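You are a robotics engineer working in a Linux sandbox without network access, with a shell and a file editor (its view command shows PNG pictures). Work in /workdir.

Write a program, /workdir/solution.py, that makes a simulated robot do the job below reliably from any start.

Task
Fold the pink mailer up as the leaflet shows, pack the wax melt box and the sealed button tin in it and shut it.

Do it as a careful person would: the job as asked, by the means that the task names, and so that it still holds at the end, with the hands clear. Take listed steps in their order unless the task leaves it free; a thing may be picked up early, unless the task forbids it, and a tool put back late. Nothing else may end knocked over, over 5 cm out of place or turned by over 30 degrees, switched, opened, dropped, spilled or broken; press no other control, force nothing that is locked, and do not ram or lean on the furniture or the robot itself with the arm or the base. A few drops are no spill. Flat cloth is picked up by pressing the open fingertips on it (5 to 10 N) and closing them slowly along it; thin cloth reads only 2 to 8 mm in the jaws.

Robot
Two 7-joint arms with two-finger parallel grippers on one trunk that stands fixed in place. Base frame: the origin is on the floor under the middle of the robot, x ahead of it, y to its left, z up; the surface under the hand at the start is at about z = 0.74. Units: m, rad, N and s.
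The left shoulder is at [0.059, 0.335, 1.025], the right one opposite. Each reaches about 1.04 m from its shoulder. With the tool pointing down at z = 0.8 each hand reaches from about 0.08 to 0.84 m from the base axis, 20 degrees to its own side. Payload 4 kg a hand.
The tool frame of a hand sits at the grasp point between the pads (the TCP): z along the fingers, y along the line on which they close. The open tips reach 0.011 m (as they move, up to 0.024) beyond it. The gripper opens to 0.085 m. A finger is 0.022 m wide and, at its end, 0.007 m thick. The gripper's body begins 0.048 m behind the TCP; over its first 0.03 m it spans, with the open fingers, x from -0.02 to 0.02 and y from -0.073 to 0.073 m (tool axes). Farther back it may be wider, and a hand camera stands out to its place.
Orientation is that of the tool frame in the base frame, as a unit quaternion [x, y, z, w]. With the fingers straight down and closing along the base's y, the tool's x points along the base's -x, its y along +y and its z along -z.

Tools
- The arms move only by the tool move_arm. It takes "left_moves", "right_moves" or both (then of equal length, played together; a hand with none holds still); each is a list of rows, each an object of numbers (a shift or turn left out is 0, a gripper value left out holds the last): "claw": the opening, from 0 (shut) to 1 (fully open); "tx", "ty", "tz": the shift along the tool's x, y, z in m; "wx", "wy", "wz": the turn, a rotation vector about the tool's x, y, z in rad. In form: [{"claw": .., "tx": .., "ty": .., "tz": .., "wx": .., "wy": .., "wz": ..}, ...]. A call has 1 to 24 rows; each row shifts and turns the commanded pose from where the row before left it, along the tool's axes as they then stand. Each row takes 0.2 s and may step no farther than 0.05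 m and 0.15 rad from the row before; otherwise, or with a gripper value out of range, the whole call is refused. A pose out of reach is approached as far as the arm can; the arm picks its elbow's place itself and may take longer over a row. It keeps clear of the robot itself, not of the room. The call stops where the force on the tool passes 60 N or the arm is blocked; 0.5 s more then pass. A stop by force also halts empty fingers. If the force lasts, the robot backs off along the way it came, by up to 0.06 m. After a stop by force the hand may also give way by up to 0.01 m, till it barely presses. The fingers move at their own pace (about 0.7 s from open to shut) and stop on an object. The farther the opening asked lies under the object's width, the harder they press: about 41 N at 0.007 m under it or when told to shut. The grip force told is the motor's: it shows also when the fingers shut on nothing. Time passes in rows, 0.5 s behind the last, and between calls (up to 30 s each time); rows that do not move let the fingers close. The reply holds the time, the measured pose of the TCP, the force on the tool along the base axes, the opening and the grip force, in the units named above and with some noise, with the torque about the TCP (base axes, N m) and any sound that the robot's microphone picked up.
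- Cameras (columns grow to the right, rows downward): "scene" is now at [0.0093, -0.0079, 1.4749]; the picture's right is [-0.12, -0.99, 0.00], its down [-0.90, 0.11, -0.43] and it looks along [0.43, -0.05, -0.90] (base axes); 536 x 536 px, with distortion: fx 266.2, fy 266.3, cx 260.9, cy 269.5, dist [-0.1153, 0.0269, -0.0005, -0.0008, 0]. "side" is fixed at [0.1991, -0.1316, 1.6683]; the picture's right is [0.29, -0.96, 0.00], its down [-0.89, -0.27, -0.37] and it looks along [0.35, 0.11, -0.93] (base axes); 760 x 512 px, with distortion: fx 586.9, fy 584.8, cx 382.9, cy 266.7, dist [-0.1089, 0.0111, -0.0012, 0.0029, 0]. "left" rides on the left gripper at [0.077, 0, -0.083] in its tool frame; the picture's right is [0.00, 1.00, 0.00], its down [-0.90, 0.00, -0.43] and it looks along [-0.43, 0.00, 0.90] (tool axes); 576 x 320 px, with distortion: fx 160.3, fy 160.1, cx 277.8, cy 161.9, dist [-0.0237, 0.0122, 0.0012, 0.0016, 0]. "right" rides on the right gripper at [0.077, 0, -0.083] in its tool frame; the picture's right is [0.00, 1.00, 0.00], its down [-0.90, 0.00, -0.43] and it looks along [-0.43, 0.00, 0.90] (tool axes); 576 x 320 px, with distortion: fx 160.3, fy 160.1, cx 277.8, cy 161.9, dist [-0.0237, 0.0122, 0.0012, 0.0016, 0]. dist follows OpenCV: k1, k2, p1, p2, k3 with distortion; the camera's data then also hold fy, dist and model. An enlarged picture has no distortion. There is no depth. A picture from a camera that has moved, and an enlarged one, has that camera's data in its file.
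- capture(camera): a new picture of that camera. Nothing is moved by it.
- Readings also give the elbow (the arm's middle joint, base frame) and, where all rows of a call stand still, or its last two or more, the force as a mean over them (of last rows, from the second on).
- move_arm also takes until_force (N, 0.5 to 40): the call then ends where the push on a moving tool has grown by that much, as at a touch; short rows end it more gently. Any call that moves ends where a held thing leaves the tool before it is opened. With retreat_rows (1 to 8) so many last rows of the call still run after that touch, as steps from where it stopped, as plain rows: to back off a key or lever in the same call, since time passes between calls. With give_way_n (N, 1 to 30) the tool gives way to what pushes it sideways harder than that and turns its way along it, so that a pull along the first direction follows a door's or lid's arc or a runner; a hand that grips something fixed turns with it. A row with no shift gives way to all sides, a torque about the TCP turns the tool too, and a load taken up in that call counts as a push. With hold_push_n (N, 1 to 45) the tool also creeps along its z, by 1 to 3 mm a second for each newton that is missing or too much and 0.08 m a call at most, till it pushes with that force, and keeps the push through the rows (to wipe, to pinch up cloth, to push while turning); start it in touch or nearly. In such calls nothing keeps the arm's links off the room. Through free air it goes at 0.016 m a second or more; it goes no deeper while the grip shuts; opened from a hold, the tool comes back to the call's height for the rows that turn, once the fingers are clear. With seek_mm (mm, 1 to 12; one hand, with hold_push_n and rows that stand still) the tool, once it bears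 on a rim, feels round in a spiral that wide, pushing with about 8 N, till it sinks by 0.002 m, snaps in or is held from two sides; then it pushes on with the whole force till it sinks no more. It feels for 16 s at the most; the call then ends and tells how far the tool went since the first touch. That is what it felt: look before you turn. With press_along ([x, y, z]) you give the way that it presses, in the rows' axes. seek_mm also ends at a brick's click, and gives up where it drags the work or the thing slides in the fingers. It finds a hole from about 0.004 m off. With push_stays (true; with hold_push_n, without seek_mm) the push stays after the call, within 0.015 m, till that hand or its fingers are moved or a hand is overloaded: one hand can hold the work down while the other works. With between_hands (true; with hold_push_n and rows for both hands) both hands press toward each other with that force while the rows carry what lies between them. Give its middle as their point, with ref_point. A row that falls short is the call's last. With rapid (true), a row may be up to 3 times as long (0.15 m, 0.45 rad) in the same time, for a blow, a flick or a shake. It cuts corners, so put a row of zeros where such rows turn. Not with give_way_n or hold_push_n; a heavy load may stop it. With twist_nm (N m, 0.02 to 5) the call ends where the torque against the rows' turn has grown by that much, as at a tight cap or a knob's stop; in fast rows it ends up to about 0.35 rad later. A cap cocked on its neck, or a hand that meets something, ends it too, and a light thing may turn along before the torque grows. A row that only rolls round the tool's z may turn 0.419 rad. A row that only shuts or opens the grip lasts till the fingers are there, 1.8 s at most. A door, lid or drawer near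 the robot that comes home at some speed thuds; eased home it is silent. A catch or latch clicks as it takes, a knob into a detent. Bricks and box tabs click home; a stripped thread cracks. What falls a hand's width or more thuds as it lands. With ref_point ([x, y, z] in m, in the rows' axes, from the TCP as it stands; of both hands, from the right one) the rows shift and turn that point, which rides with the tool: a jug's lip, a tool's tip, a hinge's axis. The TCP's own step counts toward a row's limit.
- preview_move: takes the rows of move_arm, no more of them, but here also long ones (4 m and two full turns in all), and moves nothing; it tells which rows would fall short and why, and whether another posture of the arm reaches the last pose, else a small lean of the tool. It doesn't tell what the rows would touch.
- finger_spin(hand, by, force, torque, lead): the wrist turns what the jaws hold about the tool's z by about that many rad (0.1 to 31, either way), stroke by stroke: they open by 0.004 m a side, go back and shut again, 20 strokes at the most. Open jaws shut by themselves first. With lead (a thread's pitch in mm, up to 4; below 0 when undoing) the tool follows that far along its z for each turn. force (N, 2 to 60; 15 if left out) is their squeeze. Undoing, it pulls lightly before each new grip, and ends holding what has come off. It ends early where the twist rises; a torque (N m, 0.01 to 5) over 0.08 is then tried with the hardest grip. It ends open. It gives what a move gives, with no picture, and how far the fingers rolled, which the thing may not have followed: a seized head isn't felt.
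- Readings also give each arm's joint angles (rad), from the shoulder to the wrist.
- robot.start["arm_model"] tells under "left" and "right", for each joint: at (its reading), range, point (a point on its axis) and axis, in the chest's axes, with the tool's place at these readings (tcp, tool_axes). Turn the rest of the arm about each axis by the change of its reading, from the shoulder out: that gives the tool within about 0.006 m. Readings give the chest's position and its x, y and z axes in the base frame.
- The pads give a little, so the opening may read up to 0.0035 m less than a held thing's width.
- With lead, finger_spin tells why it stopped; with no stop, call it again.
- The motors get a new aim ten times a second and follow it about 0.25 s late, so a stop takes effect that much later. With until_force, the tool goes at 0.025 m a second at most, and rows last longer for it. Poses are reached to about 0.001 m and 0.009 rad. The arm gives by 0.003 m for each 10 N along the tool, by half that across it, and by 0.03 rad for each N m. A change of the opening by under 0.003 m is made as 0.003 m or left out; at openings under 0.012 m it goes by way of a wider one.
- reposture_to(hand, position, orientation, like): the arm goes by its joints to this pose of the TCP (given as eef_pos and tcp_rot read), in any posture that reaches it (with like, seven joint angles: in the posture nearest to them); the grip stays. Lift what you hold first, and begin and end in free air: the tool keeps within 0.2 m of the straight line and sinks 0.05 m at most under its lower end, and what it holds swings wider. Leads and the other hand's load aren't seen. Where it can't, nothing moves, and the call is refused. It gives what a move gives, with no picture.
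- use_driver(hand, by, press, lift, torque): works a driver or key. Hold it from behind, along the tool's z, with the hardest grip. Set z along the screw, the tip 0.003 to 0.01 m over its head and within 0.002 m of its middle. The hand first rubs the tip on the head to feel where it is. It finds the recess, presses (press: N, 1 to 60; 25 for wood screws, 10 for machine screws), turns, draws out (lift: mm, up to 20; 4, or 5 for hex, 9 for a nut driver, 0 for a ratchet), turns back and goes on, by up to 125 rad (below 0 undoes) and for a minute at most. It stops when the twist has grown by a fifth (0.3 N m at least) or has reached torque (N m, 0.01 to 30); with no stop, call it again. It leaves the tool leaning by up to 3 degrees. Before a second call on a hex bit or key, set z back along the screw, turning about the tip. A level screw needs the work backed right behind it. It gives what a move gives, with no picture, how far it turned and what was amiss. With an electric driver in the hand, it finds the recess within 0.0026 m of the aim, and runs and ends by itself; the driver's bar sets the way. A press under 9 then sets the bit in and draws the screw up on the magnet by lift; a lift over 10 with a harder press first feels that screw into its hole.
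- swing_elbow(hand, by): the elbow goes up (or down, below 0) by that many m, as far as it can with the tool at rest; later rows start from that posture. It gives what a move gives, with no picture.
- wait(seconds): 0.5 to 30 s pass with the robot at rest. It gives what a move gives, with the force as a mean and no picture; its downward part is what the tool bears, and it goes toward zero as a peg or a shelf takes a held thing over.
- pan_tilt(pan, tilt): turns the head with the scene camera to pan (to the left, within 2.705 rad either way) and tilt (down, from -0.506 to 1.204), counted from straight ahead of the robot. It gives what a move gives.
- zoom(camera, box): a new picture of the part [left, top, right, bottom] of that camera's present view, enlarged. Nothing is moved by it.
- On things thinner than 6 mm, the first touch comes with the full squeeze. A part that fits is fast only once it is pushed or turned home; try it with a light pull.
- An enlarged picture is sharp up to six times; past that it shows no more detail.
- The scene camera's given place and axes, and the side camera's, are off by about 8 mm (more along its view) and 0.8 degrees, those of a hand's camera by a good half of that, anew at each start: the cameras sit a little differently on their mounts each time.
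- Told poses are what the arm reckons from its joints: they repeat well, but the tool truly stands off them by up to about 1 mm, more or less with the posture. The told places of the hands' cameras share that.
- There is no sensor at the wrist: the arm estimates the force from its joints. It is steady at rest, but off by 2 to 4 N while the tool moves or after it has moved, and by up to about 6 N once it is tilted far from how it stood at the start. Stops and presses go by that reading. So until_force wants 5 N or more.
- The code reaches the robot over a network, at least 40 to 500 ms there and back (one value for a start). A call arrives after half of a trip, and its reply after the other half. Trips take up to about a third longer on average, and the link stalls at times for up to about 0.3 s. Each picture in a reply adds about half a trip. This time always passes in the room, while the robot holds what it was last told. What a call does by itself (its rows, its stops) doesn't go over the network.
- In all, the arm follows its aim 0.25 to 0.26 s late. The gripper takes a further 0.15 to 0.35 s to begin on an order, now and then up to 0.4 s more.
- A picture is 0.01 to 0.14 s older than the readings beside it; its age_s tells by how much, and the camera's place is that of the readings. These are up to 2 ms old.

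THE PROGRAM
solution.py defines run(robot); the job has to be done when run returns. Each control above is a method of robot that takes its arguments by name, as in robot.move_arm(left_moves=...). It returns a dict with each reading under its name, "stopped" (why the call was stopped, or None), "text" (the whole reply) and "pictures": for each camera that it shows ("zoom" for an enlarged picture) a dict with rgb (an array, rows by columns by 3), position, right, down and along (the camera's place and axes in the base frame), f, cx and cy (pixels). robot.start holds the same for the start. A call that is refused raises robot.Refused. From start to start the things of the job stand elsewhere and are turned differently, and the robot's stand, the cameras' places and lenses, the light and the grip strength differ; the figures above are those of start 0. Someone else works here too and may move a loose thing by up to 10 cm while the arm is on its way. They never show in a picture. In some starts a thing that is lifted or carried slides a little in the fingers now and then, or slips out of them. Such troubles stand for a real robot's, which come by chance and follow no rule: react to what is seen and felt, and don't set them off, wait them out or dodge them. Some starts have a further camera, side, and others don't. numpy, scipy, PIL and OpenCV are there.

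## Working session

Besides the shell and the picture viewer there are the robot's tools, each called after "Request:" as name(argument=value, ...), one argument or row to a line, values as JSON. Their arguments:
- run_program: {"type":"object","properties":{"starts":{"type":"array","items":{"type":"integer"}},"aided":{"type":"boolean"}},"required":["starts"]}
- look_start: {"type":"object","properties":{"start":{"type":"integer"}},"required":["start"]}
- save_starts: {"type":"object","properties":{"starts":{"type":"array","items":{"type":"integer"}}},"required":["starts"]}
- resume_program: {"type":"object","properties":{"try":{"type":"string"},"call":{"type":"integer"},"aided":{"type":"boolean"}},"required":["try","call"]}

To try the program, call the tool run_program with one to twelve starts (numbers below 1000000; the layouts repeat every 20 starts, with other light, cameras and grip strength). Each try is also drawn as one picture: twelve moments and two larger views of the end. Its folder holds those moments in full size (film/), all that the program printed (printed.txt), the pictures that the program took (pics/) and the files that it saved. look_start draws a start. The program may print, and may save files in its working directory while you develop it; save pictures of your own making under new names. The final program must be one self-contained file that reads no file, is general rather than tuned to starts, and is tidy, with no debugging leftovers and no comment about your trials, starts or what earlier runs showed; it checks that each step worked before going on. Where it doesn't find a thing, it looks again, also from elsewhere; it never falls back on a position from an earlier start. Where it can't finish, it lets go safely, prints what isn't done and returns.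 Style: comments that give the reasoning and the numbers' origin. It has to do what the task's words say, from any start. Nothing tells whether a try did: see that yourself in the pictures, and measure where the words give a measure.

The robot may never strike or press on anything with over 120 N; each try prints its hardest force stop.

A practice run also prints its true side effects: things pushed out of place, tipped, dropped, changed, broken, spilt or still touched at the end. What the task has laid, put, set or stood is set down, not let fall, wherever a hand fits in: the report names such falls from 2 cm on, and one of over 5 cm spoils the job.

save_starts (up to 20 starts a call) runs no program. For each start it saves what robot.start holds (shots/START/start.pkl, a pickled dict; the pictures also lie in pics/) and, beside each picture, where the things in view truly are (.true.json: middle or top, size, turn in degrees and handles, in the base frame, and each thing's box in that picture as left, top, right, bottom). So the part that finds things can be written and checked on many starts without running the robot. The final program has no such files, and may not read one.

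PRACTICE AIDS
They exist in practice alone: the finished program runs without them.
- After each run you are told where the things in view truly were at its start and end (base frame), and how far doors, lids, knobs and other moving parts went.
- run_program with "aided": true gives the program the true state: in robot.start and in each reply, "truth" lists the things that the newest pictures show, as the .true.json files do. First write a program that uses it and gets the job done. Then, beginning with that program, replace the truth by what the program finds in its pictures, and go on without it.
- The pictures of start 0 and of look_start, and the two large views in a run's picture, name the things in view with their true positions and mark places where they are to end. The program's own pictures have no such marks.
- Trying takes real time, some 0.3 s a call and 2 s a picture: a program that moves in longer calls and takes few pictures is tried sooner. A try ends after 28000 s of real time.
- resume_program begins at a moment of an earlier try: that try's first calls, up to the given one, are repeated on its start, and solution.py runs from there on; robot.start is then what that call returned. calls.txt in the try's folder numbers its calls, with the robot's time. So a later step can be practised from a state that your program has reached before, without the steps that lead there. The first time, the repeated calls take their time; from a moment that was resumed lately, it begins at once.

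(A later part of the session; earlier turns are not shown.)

```bash
cd /workdir; cat src/d_job.py
```

```text
# ---------------------------------------------------------------- the job

BENCH = np.array([455., 0, -90])  # where both arms keep clear of their joints' ends at every fold
CENTROID = np.array([0, 60., 0])  # of the flat blank
READY = tips([250, -40, 150], down(-90))  # beside the mailer, clear of its raised lid and wings
AWAY = tips([380, -70, 270], down(-120))  # from BENCH: out of the head camera's way
# Joint angles at AWAY, from the arm's model. An elbow that starts high swings inward, and winds the arm up, when
# the hand comes near the robot; one that starts far out sinks to the table when the hand is turned level.
ELBOW_HIGH = [-1.25, .45, -1.53, 1.8, .45, 1.36, 2.23]
ELBOW_HALF = [-1.19, .73, -1.81, 1.8, .7, 1.56, 1.9]
ELBOW_OUT = [-1.0, 1.05, -2.1, 1.8, .9, 1.88, 1.56]
# The holding hand pinches the front wall beside its thumb notch and leans out of the other's way.
HOLD = pose([30, FRONT, 52], down(0, 25))
GRASP_HEIGHT = 4.5  # of the tips, when they take an item
CARRY_HEIGHT = 36  # of the tips: the item just clears the other item and the rack
EDGEWISE = down(90, 90)  # fingers level, from the right, to pinch a panel of the flat blank by its faces


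def lid_frame(lid, flap=0):
    """Carries a point of the flat lid, or flap, to where it stands with the back wall upright."""
    return panel_frames({'back': 90, 'lid': lid, 'flap': flap})['flap']


def between(start, end, share):
    """The frame part way between two places, turning about the blank's centroid."""
    first, last = (np.r_[apply(frame(place), CENTROID)[:2], place[2]] for place in (start, end))
    return frame(first + share * (last - first)) @ shift(*-CENTROID)


def place_of(matrix):
    return np.array([*matrix[:2, 3], wrap(np.degrees(np.arctan2(matrix[1, 0], matrix[0, 0])), -270)])


def gap(points, others):
    return np.linalg.norm(points[:, None, :2] - others[None, :, :2], axis=2).min()


class Job:
    def __init__(self, robot):
        self.robot, self.arms = robot, Arms(robot)
        self.errors = {camera: np.zeros(6) for camera in ('scene', 'left', 'right')}
        self.wax, self.tin = Item('wax melt box', 'purple', 36, 78), Item('button tin', 'teal', 48, 48)
        self.folds, self.room, self.bench = {}, None, BENCH
        self.holder = None  # the hand that pinches the front wall
        self.carried = None  # the hand that carries an item
        self.clicks_before = {}  # the count of clicks when a side wall was first tried
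        self.set_place(BENCH)

    def set_place(self, place):
        self.place = np.array(place, float)
        self.arms.frame = frame(place)

    def local(self, points):
        """Points on the table, from the base frame into the mailer's."""
        return apply(inv(self.arms.frame), at_height(np.atleast_2d(points)[:, :2], TABLE))

    def in_room(self, matrix, place=BENCH):
        """A pose laid out for a mailer at that place, wherever the mailer is now."""
        return inv(self.arms.frame) @ frame(place) @ matrix

    def move(self, side, path, grip=None, **options):
        """Move one hand along a path written for the right hand."""
        path = [mirror(matrix, side) for matrix in (path if isinstance(path, list) else [path])]
        return self.arms.go({side: path}, grip=None if grip is None else {side: grip}, **options)

    def retire(self, *sides, elbow=ELBOW_HALF):
        """Take hands aside and give their arms a known posture, as the arms drift from it along every path."""
        aside = {side: frame(BENCH) @ mirror(AWAY, side) for side in sides}
        paths = {side: inv(self.arms.frame) @ pose(target[:3, 3], self.arms.command[side][:3, :3])
                 for side, target in aside.items() if np.abs(target - self.arms.command[side]).max() > 5}
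        if paths:
            with suppress(OutOfReach):
                self.arms.go(paths)
        for side, target in aside.items():
            self.arms.reposture(side, target, elbow)

    # ---- looking

    def scene_view(self, box=None):
        """An enlarged part of the head camera's picture; by default the part round the mailer."""
        if box is None:
            corners = apply(self.arms.frame, [(x, y, 0) for x in (-280, 280) for y in (-160, 330)])
            pixels = self.whole_scene.project(corners)
            box = np.clip([*pixels.min(0), *pixels.max(0)], 0, self.whole_scene.red.shape[0])
        reading = self.robot.zoom(camera='scene', box=[int(value) for value in box])
        return View(reading['pictures']['zoom'], self.errors['scene'], self.arms.limbs())

    def hand_view(self, side):
        picture = self.robot.capture(camera=HAND[side])['pictures'][HAND[side]]
        return View(picture, self.errors[HAND[side]], self.arms.limbs())

    def measure(self, hands=(), **ranges):
        """Measure the mailer's place and the creases named, each within its range. True if it has been moved."""
        views = [self.scene_view()] + [self.hand_view(side) for side in hands]
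        start = self.place
        if not self.holder:
            # Anyone may have pushed it by up to 100 mm since the last look. The first crease is tried at several
            # angles, or one that is not as expected would pass for such a push.
            guesses = [self.folds] + [{**self.folds, name: angle} for name, limits in list(ranges.items())[:1]
                                      for angle in np.linspace(*limits, 5)]
            found = [(search_mailer(views[0], start, folds, 120, 32)[0], folds) for folds in guesses]
            moved = max(found, key=lambda model: views[0].agreement(*model))
            if views[0].agreement(*moved) > max(views[0].agreement(start, folds) for folds in guesses) + 1500:
                start = moved[0]
        for _ in range(min(2, len(ranges))):
            for name, (low, high) in ranges.items():
                self.folds[name] = scan_fold(views, start, self.folds, name, np.arange(low, high + 1, 4.))
        place, self.folds, support = fit_mailer(views, start, self.folds, list(ranges))
        if support < 40:  # edge points lie 5 mm apart
            raise Failed('the mailer is not to be seen where it was')
        self.folds.update({name: np.clip(self.folds[name], *limits) for name, limits in ranges.items()})
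        distance = gap(place[None], self.place[None]) + 3 * abs(wrap(place[2] - self.place[2]))
        self.set_place(place)
        return distance > 15

    def survey(self):
        """Find the blank, calibrate the cameras on it, find the items and map the table."""
        for side in HAND:
            self.arms.reposture(side, frame(BENCH) @ mirror(AWAY, side), ELBOW_HALF)
        for error in self.errors.values():
            error[:] = 0
        self.robot.pan_tilt(pan=0, tilt=1.1)
        self.whole_scene = View(self.robot.capture(camera='scene')['pictures']['scene'], self.errors['scene'])
        self.set_place(self.find_blank())
        # The cameras sit a few mm off their given places. One blank seen from all round tells how far.
        views = [self.scene_view()]
        over_blank = (*apply(self.arms.frame, CENTROID)[:2] - (60, 0), -90)
        for side in HAND:
            for point, azimuth in (([170, 20, 150], -90), ([-50, 20, 170], 180), ([120, 110, 130], 90)):
                view_pose = self.in_room(mirror(tips(point, down(azimuth)), side), over_blank)
                self.arms.go({side: view_pose}, grip={side: 0}, dwell=2)
                views.append(self.hand_view(side))
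            self.retire(*HAND)
        views.append(self.scene_view())
        place = fit_mailer(views[:1], self.place, {})[0]
        for _ in range(2):
            place, _, support = fit_mailer(views[:-1], place, {}, errors=list(self.errors.values()))
        # The last picture tells whether it has lain still. In full view, it gives some 300 edge points.
        last_place, _, last_support = fit_mailer(views[-1:], place, {})
        if support < 500 or last_support < 120 or np.abs(last_place - place).max() > 3:
            raise Failed('the pictures of the blank do not agree')
        self.set_place(place)
        view = self.find_items(self.wax, self.tin)
        self.room = Room(view, np.vstack([apply(self.arms.frame, panel_points({}))[:, :2],
                                          *(item.footprint(item.place) for item in (self.wax, self.tin))]))
        # Folded, the mailer and the hands behind it take the room of this strip.
        self.bench = self.room.nearest_free(BENCH, at_height([(x, 205) for x in range(-120, 121, 20)]
                                                             + [(x, 0) for x in (-235, 235)], 0))

    def find_blank(self):
        """Look for the flat blank with the head camera and, failing that, with each hand's from high above."""
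        for side in (None, *HAND):
            view = self.whole_scene
            if side:
                self.arms.go({side: self.in_room(mirror(tips([40, -20, 330], down(-90)), side))}, grip={side: 0})
                view = self.hand_view(side)
                self.retire(side)
            # Points half way in on their panels stay on the card, although the camera is not yet calibrated.
            place, score = search_mailer(view, BENCH, {}, 260, 180, inset=.5)
            if score > .6:  # four fifths of them lie on card
                return place_of(frame(search_mailer(view, place, {}, 20, 8)[0]))
        raise Failed('no flat pink blank is to be seen')

    def find_items(self, *items):
        """Look over the whole table for the items; returns the head camera's view of it."""
        self.retire(*HAND)
        view = self.scene_view([95, 105, 435, 385])
        for item in items:
            place = item.find(view, (560, 0), 540)
            # Failing that, the hands' cameras look: first where it last was, then all round and into the box.
            spots = [(LEFT, 260, 100), (RIGHT, 260, 100), (RIGHT, 0, 0), (LEFT, 280, -70), (RIGHT, 280, -70)]
            if item.place is not None:
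                x, y, _ = apply(inv(frame(BENCH)), (*item.place[:2], TABLE))
                spots.sort(key=lambda spot: np.hypot(spot[0] * spot[1] - x, spot[2] - y))
            while place is None and spots:
                place = self.look_closer(item, *spots.pop(0))
            if place is None:
                raise Failed(f'the {item.name} is nowhere to be seen')
            item.place = place
        return view

    def look_closer(self, item, side, x, y):
        """Look for an item with that hand's camera from above a spot."""
        anchor = self.place if 'back' in self.folds else BENCH
        self.arms.go({side: [self.in_room(mirror(tips(point, down(-110)), side), anchor)
                             for point in ([260, -30, 200], [x, y, 150])]}, grip={side: 70})
        place = item.find(self.hand_view(side), apply(frame(anchor), (side * x, y + 30, 0)), 260)
        self.arms.go({side: self.in_room(mirror(tips([260, -30, 200], down(-110)), side), anchor)})
        self.retire(*HAND)
        return place

    # ---- carrying the items

    def grasps(self, item, side, place):
        """The azimuths, in the mailer's frame, with which that hand can take the item at that place, best first."""
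        # The wrist's range, for the right hand in the base frame, turns with the arm about its shoulder.
        bearing = np.degrees(np.arctan2(side * place[1] + 335, place[0] - 59))
        last = 162 + bearing
        if item.is_round:
            azimuths = np.arange(last - 12, last - 200, -30)
        else:
            azimuths = wrap(side * place[2], last - 180, 180) - np.array([0, 180])
        return list(side * azimuths[azimuths > last - 250] - self.place[2])

    def free_grasp(self, item, side, box_place=None):
        """An azimuth with which the hand comes down on the item clear of the raised mailer; None if there is none."""
        raised = panel_points(self.folds)
        raised = apply(frame(self.place if box_place is None else box_place), raised[raised[:, 2] > 20])
        for azimuth in self.grasps(item, side, item.place):
            x, y, _ = apply(inv(frame((*item.place[:2], azimuth + self.place[2]))), raised).T
            # The hand seen from above, with 10 mm to spare: body and open jaws, and its camera.
            if not np.any((np.abs(x) < 55) & (np.abs(y) < 85) | (x > 0) & (x < 108) & (np.abs(y) < 58)):
                return azimuth
        return None

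    def round_the_lid(self, side, point, azimuth, z, opening):
        """Poses that lead from beside the mailer to a point near it, round its lid and wings."""
        if 'back' not in self.folds:
            return [tips([*point[:2], z], down(azimuth), opening)]
        wide = side * max(side * point[0], 255)
        return [tips([side * 255, -10, z], down(-90), opening), tips([wide, point[1], z], down(azimuth), opening),
                tips([*point[:2], z], down(azimuth), opening)]

    def pick(self, item, side):
        """Take an item off the table; returns the azimuth of the grasp."""
        def over(z):
            return tips([*self.local(item.place)[0, :2], z], down(azimuth), item.width)

        def still_there():
            seen = item.find(self.hand_view(side), item.place, 170)
            if seen is None:
                return True  # glare can hide it from this camera; the touch and the jaws' opening will tell
            moved, item.place = gap(seen[None], item.place[None]), seen
            return moved < 12

        azimuth = self.free_grasp(item, side)
        if azimuth is None:
            raise Failed(f'the {item.name} lies too near the mailer')
        self.arms.go({side: self.round_the_lid(side, self.local(item.place)[0], azimuth, 130, item.width)},
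                     grip={side: item.width + 30})
        for z in (45, None):
            if not still_there():
                raise Failed(f'the {item.name} has been moved')
            if not item.is_round:
                azimuth += wrap(item.place[2] - self.place[2] - azimuth, -90, 180)
            self.arms.go({side: over(z or 28)})
        # Deep, for a sure hold, yet above the card, should the item lie beside the blank.
        if self.arms.go({side: over(GRASP_HEIGHT)}, touch=12):
            raise Failed(f'the fingers came down on something at the {item.name}')
        self.arms.grip(side, item.width - 5)  # about 15 N: firm, and no harm to a carton
        if abs(self.arms.opening(side) - item.width + .5) > 2.5:
            raise Failed(f'the fingers did not close on the {item.name}')
        self.carried = side
        return azimuth

    def set_down(self, side, item, point, azimuth, floor=0):
        """Lower the carried item until it stands, and let go."""
        def over(z):
            return tips([*point[:2], floor + GRASP_HEIGHT + z], down(azimuth), item.width)

        self.arms.go({side: over(18)}, carrying=True)
        self.arms.go({side: over(.3)}, touch=8, carrying=True)  # it may have slid down in the fingers
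        self.arms.grip(side, item.width + 7)
< truncated lines 265-579 >
...0, 0, 38])] + lift, -side: [tipped(7), tipped(0)]}, step=20)
        # The jaws open and roll upright astride the wall, which curls the strip over into the box.
        self.arms.go({side: finger(under_strip(64, 36), 44, 6.2)}, grip={side: 44}, dwell=3)
        self.move(side, [jaws(55, 54, x=108), jaws(50, 54)], step=10)
        self.move(side, [jaws(35, 52), jaws(20, 48)], step=10, turn=5)
        self.move(side, [jaws(5, 40), jaws(0, 31)], step=10, turn=5)
        self.move(side, jaws(0, 30, 36), 36, dwell=2)
        for _ in range(4):
            # The tabs scrape over the floor and wedge there unless the strip can rise by 2.5 mm. With the hand
            # leaning inward on the wall's top edge, the inner finger rises by that much as it closes.
            for lean, opening in ((-14, 36), (-14, 29), (-14, 23), (-14, 17), (-7, 12)):
                self.move(side, jaws(lean, 30, opening, 94.7 - 36 * sin(lean)), opening, dwell=2)
            self.move(side, jaws(0, 30, 9.4, 94.7), 7, dwell=3)  # three layers of card are 9.4 mm thick
            self.move(side, jaws(0, 14, 9.4, 94.7), step=3)
            self.move(side, jaws(0, 21, 9.4, 94.7), step=6)
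            if self.arms.clicks >= locked:
                break
            self.arms.grip(side, 24)
        self.arms.grip(side, 30)
        self.arms.back_out(side, 65)
        # A press of about 25 N on the wall's top seats the tabs fully.
        self.move(side, tips([90, 0, 80], down(-90)), 0, dwell=4)
        self.move(side, [tips([90, 0, z], down(-90)) for z in (53, 53, 72)], step=5)
        self.arms.back_out(side, 45)
        self.folds.update({outer: 90, top: 90, inner: 90, f'{HAND[side]} front ear': 90, f'{HAND[side]} back ear': 90})
        self.inspect_side(side, back=(70, 110), **{outer: (2, 94)})
        if self.folds[outer] < 78 or self.arms.clicks < locked:
            raise Failed(f'the {HAND[side]} wall has not locked')

    # ---- packing

    def in_box(self, place):
        """Whether a place is at least 10 mm inside the walls."""
        return np.all(np.abs(self.local(place)[0, :2]) < (76, 42))

    def pack(self, item, x):
        """Put an item on the box's floor at x."""
        self.let_go()
        self.find_items(item)
        self.measure()
        side = RIGHT if self.local(item.place)[0, 0] > 0 else LEFT
        if not self.in_box(item.place):
            self.make_way(item, side)
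            self.bring(item, side, x)
        self.look_in(item, side)
        # The tin, with the open fingers round it, needs the floor from x = -19 on.
        if item is self.wax and self.local(item.footprint(item.place))[:, 0].max() > -19:
            self.push_aside(item, side)
            self.look_in(item, side)
        self.move(side, READY)

    def make_way(self, item, side):
        """If the raised lid is in the way of the hand, slide the box off over the table where it lay flat."""
        if self.free_grasp(item, side) is not None:
            return
        goals = [self.bench + (dx, side * dy, 0) for dy in range(0, 131, 10) for dx in (0, -20, -40)]
        clear = (goal for goal in goals if self.free_grasp(item, side, goal + (6, -6 * side, 0)) is not None)
        self.hold(side)
        self.slide(next(clear, goals[-1]))
        self.let_go()
        self.measure()

    def bring(self, item, side, x):
        """Carry an item from the table into the box."""
        def over(x, y, z):
            return tips([x, y, z], down(-90), item.width)

        azimuth = self.pick(item, side)
        way = self.round_the_lid(side, self.local(item.place)[0], azimuth, CARRY_HEIGHT, item.width)[::-1]
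        # Low all the way, and over the wall with only 10 mm to spare, so that a slip is no long fall.
        way += [over(side * 180, -10, CARRY_HEIGHT), over(side * 150, -10, WALL + 18), over(x, -6, WALL + 18),
                over(x, 0, 55)]
        self.arms.go({side: way}, carrying=True)
        self.set_down(side, item, (x, 0), -90, CARD)
        self.arms.go({side: over(x, 0, 60)})

    def look_in(self, item, side):
        """Check that the item lies in the box, and note where."""
        self.move(side, tips([0, 5, 115], down(-90)), 70)
        self.measure([side])
        place = item.find(self.hand_view(side), self.place, 130, CARD)
        if place is None:
            self.move(side, READY)
            self.find_items(item)
        else:
            item.place = place
        if not self.in_box(item.place):
            raise Failed(f'the {item.name} is not in the box')

    def push_aside(self, item, side):
        """The open hand is too wide to set an item by a wall; closed fingers push it over to make room for the next."""
        x, y, _ = self.local(item.place)[0]

        def finger(x, z):
            return tips([x, np.clip(y, -15, 15), z], down(-90))

        behind = min(50, self.local(item.footprint(item.place))[:, 0].max() + 14)
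        self.arms.go({side: finger(behind, 100)}, grip={side: 0}, dwell=4)
        self.arms.go({side: finger(behind, 30)})
        if not self.arms.go({side: finger(behind, 12)}, touch=8):
            self.arms.go({side: [finger(-18, 12), finger(-8, 12)]}, step=10)
        self.arms.back_out(side, 70)

    # ---- shutting

    def lead_flap(self, *stations):
        """Pinch the tuck flap from the side and lead it along the stations, each the lid's angle and its own."""
        hand = EDGEWISE if sum(stations[0]) < 85 else down(-90, 90)  # the wrist does not roll far enough for both

        def pinch(angles):
            return lid_frame(*angles) @ pose([74, 248, MID], hand)

        approach = [shift(x) @ pinch(stations[0]) for x in (130, 70, 0)]
        self.move(RIGHT, [tips([230, 20, 120], down(180, 40))] + approach, 54)
        self.arms.grip(RIGHT, 0)
        for start, way in zip(stations, np.diff(stations, axis=0)):
            self.check_pinch(RIGHT, 'flap')
            shares = span(0, 1, 8 / np.abs(way).max())
            self.move(RIGHT, [pinch(start + share * way) for share in shares], step=20, dwell=2)
        self.arms.grip(RIGHT, 30)
        self.arms.back_out(RIGHT, 110)
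        self.folds['lid'], self.folds['flap'] = stations[-1]

    def open_lid(self):
        """Make sure that the lid leans back, and bend it back by its flap if it has come forward."""
        self.inspect_side(RIGHT, lid=(-42, 64))
        if self.folds['lid'] > 0:
            self.lead_flap(*((lid, self.folds.get('flap', 0)) for lid in (self.folds['lid'], -50, -15)))
            self.inspect_side(RIGHT, lid=(-42, 64))
        if self.folds['lid'] > 10:  # once it has been almost shut, it stays back by only 5 to 10 degrees
            raise Failed('the lid has not stayed open')

    def flap(self):
        """Crease the tuck flap. That it is still in the jaws at 110 degrees shows that it has been bent."""
        self.begin(RIGHT, ELBOW_HIGH)
        self.slide(self.bench)
        self.open_lid()
        # Its angle can't be seen against the leaflet's pink drawings. The open jaws find it up to 30 degrees
        # off, so any further try aims half way between flat and the 58 degrees that it springs back to.
        start, self.folds['flap'] = self.folds.get('flap', 0), 29
        self.lead_flap(*((self.folds['lid'], flap) for flap in (start, 110, 58)))

    def wings(self):
        """Fold both wings, so that they go down inside the side walls with the lid."""
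        if self.folds['lid'] > 0:  # a wing that did not fold has taken the lid forward with it
            self.begin(RIGHT, ELBOW_HIGH)
            self.open_lid()
        self.wing(RIGHT)
        self.wing(LEFT)

    def wing(self, side):
        """Fold a wing onto the lid between the jaws; it springs back to about a right angle."""
        self.begin(side, ELBOW_HIGH)
        name, lid = f'{HAND[side]} wing', lid_frame(self.folds['lid'])

        def jaws(x, y, before, opening=42):  # the front pad that far before the lid, the wrist well above the table
            return lid @ tips([x, y, MID + before], rot(z=15) @ EDGEWISE, opening, (0, -opening / 2, 0))

        # The push has to be far from the wing's crease and near the lid's, or it is the lid that gives way.
        self.move(side, [jaws(190, 170, -30), jaws(128, 156, -30)], 42)
        self.move(side, [jaws(128, 156, 5), jaws(121, 156, 24), jaws(107, 160, 37), jaws(85, 168, 39),
                         jaws(50, 175, 37)], step=12)
        self.move(side, jaws(48, 175, 5.5, 7), 7, dwell=4)
        self.move(side, jaws(48, 175, 40, 55), 55, dwell=2)
        self.move(side, jaws(190, 175, 40, 55))
        self.folds[name] = 94
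        self.inspect_side(side, lid=(-42, 30), **{name: (0, 100)})
        if self.folds[name] < 65 or self.folds['lid'] > 0:
            raise Failed(f'the {name} has not stayed folded')

    def shut(self):
        """The left hand holds the box down by a wall; the right curls the flap in behind the front wall and presses."""
        if not self.holder and self.is_shut():
            return
        self.retire(LEFT, elbow=ELBOW_HIGH)

        def on_wall(z, x=90.5):  # 4 mm over the wall's top, and so level that the wing passes the tips by 5 mm
            return tips([x, 0, z], down(180, 84), 70, (-11, 0, 0))

        def on_card(lid, flap, radius):
            return apply(lid_frame(lid, flap), [15, FLAP + radius, 0])

        def on_flap(lid, flap, radius, tilt=0):  # the finger nearer the robot on the flap's outer face
            return tips(on_card(lid, flap, radius), rot(x=tilt) @ down(180, 20), 48, (-11, -24, 0))

        def astride(lid, flap, radius):  # and the other finger, 48 mm away, on the lid
            corner = MID * np.tan(np.radians(flap / 2))
            arm = radius + corner
            behind = np.sqrt(48 ** 2 - (arm * sin(flap)) ** 2) - arm * cos(flap) - corner
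            _, y, z = on_card(lid, 0, -behind) - on_card(lid, flap, radius)
            return on_flap(lid, flap, radius, np.degrees(np.arctan2(z, y)))

        def on_lid(lid, behind, tilt=0, dz=0):  # the far finger on the lid, the near one before the flap
            return tips(on_card(lid, 0, -behind) + (0, 0, dz), rot(x=tilt) @ down(180, 20), 48, (-11, 24, 0))

        self.move(LEFT, [on_wall(140, 190), on_wall(90), on_wall(74)], 70)
        self.move(LEFT, on_wall(52), step=5)  # 15 mm under the wall's top: about 30 N
        self.let_go()
        if 0 < self.folds['lid'] < 64:
            # The flap only curls while the lid springs back against the far finger.
            self.retire(RIGHT, elbow=ELBOW_HIGH)
            self.open_lid()
        self.retire(RIGHT, elbow=ELBOW_OUT)
        lid = self.folds['lid']
        curl = ([on_flap(lid, 40, 30)] + [on_flap(*values) for values in np.linspace((lid, 60, 30), (34, 72, 33), 12)]
                + [astride(*values) for values in np.linspace((38, 74, 34), (47, 122, 37), 10)])
        # At 68 degrees the flap's end is 18 mm down behind the front wall. The lid must not rise again from there,
        # so the jaws stay as they are, and the hand slides forward off the flap while it presses on.
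        tuck = [astride(angle, 122, 37) for angle in span(47, 68, 3)]
        close = [on_lid(*values) for values in ((72, 47, 12), (76, 41, 6), (81, 35, 2), (86, 31), (90, 30))]
        path = curl + tuck + close if lid < 64 else close
        self.move(RIGHT, [shift(*way) @ path[0] for way in ((160, -100, 50), (160, 0, 40), (0, 10, 30))], 48)
        self.move(RIGHT, path)
        self.move(RIGHT, on_lid(90, 30, dz=-8), step=4)  # about 10 N
        self.move(RIGHT, [on_lid(90, 30, dz=10), on_lid(90, 30, dz=100)], step=15)
        self.move(LEFT, [on_wall(92), on_wall(172, 190)])
        self.arms.wait(3)
        if not self.is_shut():
            raise Failed('the lid has not stayed shut')

    def is_shut(self):
        """Look at the lid from both sides, from where one that stands ajar shows against the table."""
        self.retire(*HAND)
        self.arms.go({side: mirror(tips([190, 70, 150], down(-90, 50)), side) for side in HAND},
                     grip={side: 0 for side in HAND})
        self.folds.update(lid=90, flap=64)
        self.measure(list(HAND), lid=(-42, 90), flap=(40, 90))
        self.retire(*HAND)
        return self.folds['lid'] > 84 and self.folds['flap'] > 72  # a flap left outside would stand off the wall

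    # ---- the order of things, and what happens when a step fails

    def steps(self):
        """In the leaflet's order."""
        return [('find the mailer and the items', self.survey),
                ('lay the blank out', self.lay_out),
                ('fold the front wall', self.front_wall),
                ('fold the back wall', self.back_wall),
                ('fold the right ears', lambda: self.ears(RIGHT)),
                ('fold the left ears', lambda: self.ears(LEFT)),
                ('lock the left wall', lambda: self.side_wall(LEFT)),
                ('lock the right wall', lambda: self.side_wall(RIGHT)),
                ('pack the wax melt box', lambda: self.pack(self.wax, -20)),
                ('pack the button tin', lambda: self.pack(self.tin, 19)),
                ('crease the flap', self.flap),
                ('fold the wings', self.wings),
                ('shut the lid', self.shut)]

    def withdraw(self):
        """Set down what is carried, open the jaws, and back both hands out the way their fingers point."""
        arms = self.arms
        for side in HAND:
            arms.command[side] = arms.measured(side)
        if self.carried:
            arms.go({self.carried: shift(z=-arms.aim(self.carried)[2, 3]) @ arms.aim(self.carried)}, touch=8)
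        for side in sorted(HAND, key=lambda side: side == self.holder):
            arms.grip(side, min(85, arms.opening(side) + 20))
            if arms.aim(side)[2, 3] < 240:
                with suppress(OutOfReach):
                    arms.back_out(side, 70)
                with suppress(OutOfReach):
                    arms.go({side: shift(z=max(0, 240 - arms.aim(side)[2, 3])) @ arms.aim(side)})
        self.holder = self.carried = None
        self.retire(*HAND)

    def attempt(self, title, step):
        """Try a step up to four times; each begins by looking at how things stand."""
        for _ in range(4):
            try:
                step()
                return True
            except (Failed, self.robot.Refused) as trouble:
                print(f'{title}: {trouble}')
                if isinstance(trouble, Slipped):
                    self.carried = None
            try:
                self.withdraw()
            except (Failed, self.robot.Refused) as trouble:
                print(f'backing off: {trouble}')
        return False


def run(robot):
    job = Job(robot)
    steps = job.steps()
    for index, (title, step) in enumerate(steps):
        if not job.attempt(title, step):
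            print('Not done:', ', '.join(title for title, _ in steps[index:]))
            return
    print('The mailer is folded, packed and shut.')
```

```bash
cd /workdir; cat src/a_geo.py src/b_arms.py; cat runs/059_start847/printed.txt; ls runs | tail -30; cat dev/data.py
```

```text
"""Fold the pink mailer, pack the wax melt box and the button tin in it, and shut it.

Lengths are in mm and angles in degrees. Poses are 4 x 4 matrices. Most are given in the mailer's
frame: the origin is on the table under the middle of its floor, x runs to the right, y toward
the lid, z up. A hand is named by its side, +1 or -1; the arms are mirror images, so a move is
written for the right hand and mirrored for the left.

A model of the blank, panels hinged on creases, is fitted to the pictures to tell where the mailer
is and how far each crease is folded. Waypoints are the model's dimensions plus room for the fingers.
"""
from contextlib import suppress

import cv2
import numpy as np
from scipy.optimize import least_squares
from scipy.spatial.transform import Rotation

RIGHT, LEFT = 1, -1
HAND = {RIGHT: 'right', LEFT: 'left'}
TABLE = 740.0  # height of the table top, from the robot's description
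inv = np.linalg.inv


class Failed(Exception):
    """A step did not have the effect that it should have had."""


# ---------------------------------------------------------------- geometry

def sin(angle):
    return np.sin(np.radians(angle))


def cos(angle):
    return np.cos(np.radians(angle))


def wrap(angle, low=-180, period=360):
    return (angle - low) % period + low


def rot(x=0, y=0, z=0):
    """Rotation matrix of a rotation vector."""
    return cv2.Rodrigues(np.radians([x, y, z]))[0]


def pose(point=(0, 0, 0), rotation=np.eye(3)):
    matrix = np.eye(4)
    matrix[:3, :3], matrix[:3, 3] = rotation, point
    return matrix


def shift(x=0, y=0, z=0):
    return pose((x, y, z))


def about(rotation, point):
    """The motion that turns everything about a point."""
    return pose(np.asarray(point, float) - rotation @ point, rotation)


def apply(matrix, points):
    return np.asarray(points, float) @ matrix[:3, :3].T + matrix[:3, 3]


def frame(place):
    """The frame of a thing that lies on the table at (x, y, yaw), in the base frame."""
    return pose((place[0], place[1], TABLE), rot(z=place[2]))


def span(start, end, step):
    """Even steps from just after start up to end."""
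    return np.linspace(start, end, max(1, int(np.ceil(abs(end - start) / step))) + 1)[1:]


def down(azimuth, lean=0):
    """Fingers down, the hand's camera toward the azimuth, the wrist leaning out toward +x.

    At -90 the camera is on the robot's side and the jaws close along x; at 180 they close along y.
    """
    return rot(y=lean) @ rot(z=azimuth) @ np.diag([1., -1, -1])


def tip_reach(opening):
    """How far the tips stand beyond the TCP: they swing on 57.5 mm links, from 11 mm when open."""
    return np.sqrt(57.5 ** 2 - (opening / 2 - 5.6) ** 2) - 33


def tips(point, rotation, opening=0, offset=(0, 0, 0)):
    """The TCP pose that puts the middle between the tips, plus an offset in tool axes, at a point."""
    return pose(point - rotation @ (np.array([0, 0, tip_reach(opening)]) + offset), rotation)


def mirror(matrix, side):
    return matrix if side == RIGHT else np.diag([-1., 1, 1, 1]) @ matrix @ np.diag([1., -1, 1, 1])


# ---------------------------------------------------------------- the blank

CARD = 2.7  # thickness; the creases hinge in the middle of it
MID = CARD / 2
FRONT, BACK, LID, FLAP = -52.6, 52.6, 117.6, 218.9  # y of the cross creases in the flat blank
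WALL = 65  # height of the walls


def blank_panels():
    """For each panel, as measured on the flat blank: parent, a point on the crease, its axis, outline."""
    def band(x, near, far):
        return [(-x, near), (x, near), (x, far), (-x, far)]

    def both_halves(half):
        return half + [(-x, y) for x, y in reversed(half)]

    panels = {
        'floor': (None, (0, 0), (0, 0), band(93.3, FRONT, BACK)),
        'front': ('floor', (0, FRONT), (-1, 0),
                  both_halves([(90, FRONT), (90, -117.5), (11, -117.5), (8, -109.5), (1, -106.5)])),
        'back': ('floor', (0, BACK), (1, 0), band(90, BACK, LID)),
        'lid': ('back', (0, LID), (1, 0), band(82, LID, FLAP)),
        'flap': ('lid', (0, FLAP), (1, 0), both_halves([(76.5, FLAP), (76.5, 258), (72, 269), (60, 277)])),
    }
    ear = np.array([(89.9, 55.8), (133, 55.8), (137, 59), (137, 100), (113, 114), (89.9, 115.5)])
    tabbed = [(165, 49), (227, 46.5), (227, 38), (230, 35), (230, 19), (227, 16)]
    for side, hand in HAND.items():
        for name, parent, crease, outline in (
                ('front ear', 'front', 89.9, ear * (1, -1)),
                ('back ear', 'back', 89.9, ear),
                ('outer', 'floor', 93.3, [(93.3, -53), (158.3, -53), (158.3, 53), (93.3, 53)]),
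                ('top', f'{hand} outer', 158.3, [(158.3, -49), (165, -49), (165, 49), (158.3, 49)]),
                ('inner', f'{hand} top', 165, tabbed + [(x, -y) for x, y in reversed(tabbed)]),
                ('wing', 'lid', 82, [(82, 120), (100, 125), (114, 135), (136, 163), (136, 192), (82, 212)])):
            panels[f'{hand} {name}'] = (parent, (side * crease, 0), (0, -side), np.array(outline) * (side, 1))
    return panels


PANELS = blank_panels()


def panel_frames(folds):
    """Where each panel of the flat blank has been carried to by the given crease angles."""
    frames = {None: np.eye(4)}
    for name, (parent, crease, axis, _) in PANELS.items():
        frames[name] = frames[parent] @ about(rot(*np.multiply(axis, folds.get(name, 0))), [*crease, MID])
    del frames[None]
    return frames


def along_outline(outline, step):
    """Evenly spaced points on a closed outline, and the direction in which it runs at each."""
    points, directions = [], []
    for start, end in zip(np.array(outline), np.roll(outline, -1, 0)):
        length = np.linalg.norm(end - start)
        count = max(1, round(length / step))
        points.append(start + np.outer((np.arange(count) + .5) / count, end - start))
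        directions.append(np.tile((end - start) / length, (count, 1)))
    return np.vstack(points), np.vstack(directions)


def at_height(points, z):
    return np.c_[points, np.full(len(points), z)]


def panel_points(folds, step=12, inset=0):
    """Points round all panels, drawn in toward each panel's middle by the share inset."""
    points = []
    for name, matrix in panel_frames(folds).items():
        rim = along_outline(PANELS[name][3], step)[0]
        points.append(apply(matrix, at_height(rim + inset * (rim.mean(0) - rim), MID)))
    return np.vstack(points)


# ---------------------------------------------------------------- moving

class OutOfReach(Failed):
    """An arm has fallen short of a pose."""


class Slipped(Failed):
    """What a hand carried has left its fingers."""


def to_chart(matrix, side):
    """Position, lean and azimuth of a base frame pose.

    Straight lines in these numbers never roll the wrist through the end of its range, which lies
    45 degrees from the posture with the camera toward the robot.
    """
    z = matrix[:3, 2]
    level = np.hypot(*z[:2])
    lean = np.array([z[1], -z[0]]) * np.degrees(np.arctan2(level, -z[2])) / max(level, 1e-9)
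    upright = rot(*-lean) @ matrix[:3, :3]
    return np.array([*matrix[:3, 3], *lean, wrap(np.degrees(np.arctan2(upright[1, 0], upright[0, 0])), -135 * side)])


def from_chart(chart):
    return pose(chart[:3], rot(*chart[3:5]) @ down(chart[5]))


def row_between(start, end):
    step = inv(start) @ end
    values = (*step[:3, 3] / 1000, *Rotation.from_matrix(step[:3, :3]).as_rotvec())
    return {key: round(float(value), 8) for key, value in zip(('tx', 'ty', 'tz', 'wx', 'wy', 'wz'), values)}


class Arms:
    """Turns paths of poses, given in self.frame, into the relative rows of move_arm."""

    def __init__(self, robot):
        self.robot, self.reading, self.frame = robot, robot.start, np.eye(4)
        self.command = {side: self.measured(side) for side in HAND}
        self.claw = {side: None for side in HAND}
        self.clicks = 0

    def measured(self, side):
        return pose(np.multiply(self.reading[f'{HAND[side]}_eef_pos'], 1000),
                    Rotation.from_quat(self.reading[f'{HAND[side]}_tcp_rot']).as_matrix())

    def aim(self, side):
        return inv(self.frame) @ self.command[side]

    def opening(self, side):
        return self.reading[f'{HAND[side]}_opening'] * 1000

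    def force(self, side):
        return self.frame[:3, :3].T @ self.reading[f'{HAND[side]}_ft_force']

    def limbs(self):
        """Balls, as (centre, radius) in the base frame, that cover the fingers, hands and forearms."""
        balls = []
        for side, hand in HAND.items():
            tool, half = self.measured(side), self.opening(side) / 2
            for way in (-1, 1):
                finger = np.linspace((0, way * (half + 4), tip_reach(2 * half) - 8), (0, way * (half / 2 + 24), -45), 7)
                balls += zip(apply(tool, finger), np.linspace(14, 24, 7))
            wrist, elbow = apply(tool, (0, 0, -310)), np.multiply(self.reading[f'{hand}_elbow'], 1000)
            arm = np.vstack([np.linspace(apply(tool, (0, 0, -110)), wrist, 6), np.linspace(wrist, elbow, 10)])
            balls += [(point, 55) for point in arm]
        return balls

    def note(self, reading):
        """Keep a reply, and count the clicks that the microphone heard."""
        self.reading = reading
        self.clicks += sum(line.count('click') for line in reading['text'].splitlines() if line.startswith('heard'))

    def wait(self, seconds):
        self.note(self.robot.wait(seconds=seconds))

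    def reposture(self, side, target, joints):
        """Go to a pose in the base frame with about these joint angles, unless the arm has them already."""
        if np.abs(np.subtract(self.reading[f'{HAND[side]}_joint angles'], joints)).max() > .15:
            self.note(self.robot.reposture_to(hand=HAND[side], position=(target[:3, 3] / 1000).tolist(), like=joints,
                                              orientation=Rotation.from_matrix(target[:3, :3]).as_quat().tolist()))
            self.command[side] = self.measured(side)

    def rows(self, waypoints, step, turn):
        """The rows of one call, the poses where they end, and how many waypoints are behind each row."""
        here = {side: self.command[side] for side in waypoints[0]}
        rows, passed = {side: [] for side in here}, [0]
        for index, waypoint in enumerate(waypoints):
            start = {side: to_chart(here[side], side) for side in here}
            change = {side: to_chart(waypoint[side], side) - start[side] for side in here}
            length = max(max(np.linalg.norm(d[:3]) / step, (np.hypot(*d[3:5]) + abs(d[5])) / turn)
                         for d in change.values())
            count = max(1, int(np.ceil(length - 1e-6)))
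            for k in range(1, count + 1):
                if len(passed) > 24:  # a call takes 24 rows
                    return rows, here, passed
                passed.append(index + (k == count))
                for side in here:
                    there = from_chart(start[side] + change[side] * k / count)
                    rows[side].append(row_between(here[side], there))
                    here[side] = there
        return rows, here, passed

    def go(self, paths, grip=None, step=45, turn=8.4, dwell=0, touch=None, carrying=False):
        """Move each hand of paths through its poses, together. True if the move ended at a touch.

        grip gives openings, which are ordered with the first row; step and turn limit a row, by default to
        just under the 50 mm and 0.15 rad allowed; dwell adds rows at rest; touch is the force that ends the move.
        """
        paths = {side: path if isinstance(path, list) else [path] for side, path in paths.items()}
        count = max(map(len, paths.values())) + dwell
        waypoints = [{side: self.frame @ path[min(i, len(path) - 1)] for side, path in paths.items()}
                     for i in range(count)]
        setbacks = 0
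        while waypoints:
            rows, ends, passed = self.rows(waypoints, step, turn)
            for side, opening in (grip or {}).items():
                if opening != self.claw[side]:
                    self.claw[side] = opening
                    rows[side][0]['claw'] = float(np.clip(opening / 85, 0, 1))
            options = {'until_force': touch} if touch else {}
            self.note(self.robot.move_arm(**{f'{HAND[side]}_moves': rows[side] for side in rows}, **options))
            stop, short = self.reading['stopped'], 'out of reach' in self.reading['text']
            self.command.update({side: self.measured(side) for side in rows} if stop or short else ends)
            if not stop and not short:
                waypoints = waypoints[passed[-1]:]
                continue
            setbacks += 1
            if not stop:
                # Rows are relative: after one that fell short, the last waypoint is aimed at anew.
                waypoints = waypoints[min(passed[-1], len(waypoints) - 1):]
            elif 'left the tool' in stop:
                if carrying:
                    raise Slipped('it slipped out of the fingers')
                # Card that merely lay between the fingers is reported in this way, too.
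                waypoints = waypoints[passed[int(stop.split('row ')[1].split()[0]) - 1]:]
                self.claw.update({side: None for side in grip or {}})
            elif touch and 'as much as was asked' in stop:
                return True
            else:
                raise Failed(stop)
            if setbacks > 3:
                raise OutOfReach('a pose is out of reach')
        return False

    def grip(self, side, opening):
        self.go({side: self.aim(side)}, grip={side: opening})

    def back_out(self, side, distance):
        self.go({side: self.aim(side) @ shift(z=-distance)})

fold the right ears: an ear has not stayed in
fold the right ears: an ear has not stayed in
fold the right ears: an ear has not stayed in
fold the right ears: an ear has not stayed in
Not done: fold the right ears, fold the left ears, lock the left wall, lock the right wall, pack the wax melt box, pack the button tin, crease the flap, fold the wings, shut the lid
054_start24
055_start24
056_start24
057_start13
057_start16
057_start18
057_start26
057_start27
057_start29
057_start3
057_start31
057_start34
057_start37
057_start5
057_start8
058_start13
058_start3
058_start9
059_start1049
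059_start1150
059_start1251
059_start140
059_start241
059_start342
059_start443
059_start544
059_start645
059_start746
059_start847
059_start948
import pickle,glob,sys,time
for f in('a_geo','b_arms','c_vis'): exec(open(f'/workdir/src/{f}.py').read())
np.set_printoptions(precision=1,suppress=True,linewidth=200)
def ns(v): return '('+','.join('%.1f'%x if abs(x)<9.95 else '%.0f'%x for x in v)+')'
def tplace(t): return np.array([t['centre'][0]*1000,t['centre'][1]*1000,t['yaw']])
def records(pat,kind):
    for d in sorted(glob.glob(f'/workdir/runs/{pat}/data.pkl')):
        f=open(d,'rb')
        while True:
            try: r=pickle.load(f)
            except EOFError: break
            if r.get('kind')==kind: r['run']=d.split('/')[-2].replace('_start',':'); yield r
ITEMS={'wax melt box':Item('wax melt box','purple',36,78),'button tin':Item('button tin','teal',48,48)}
```

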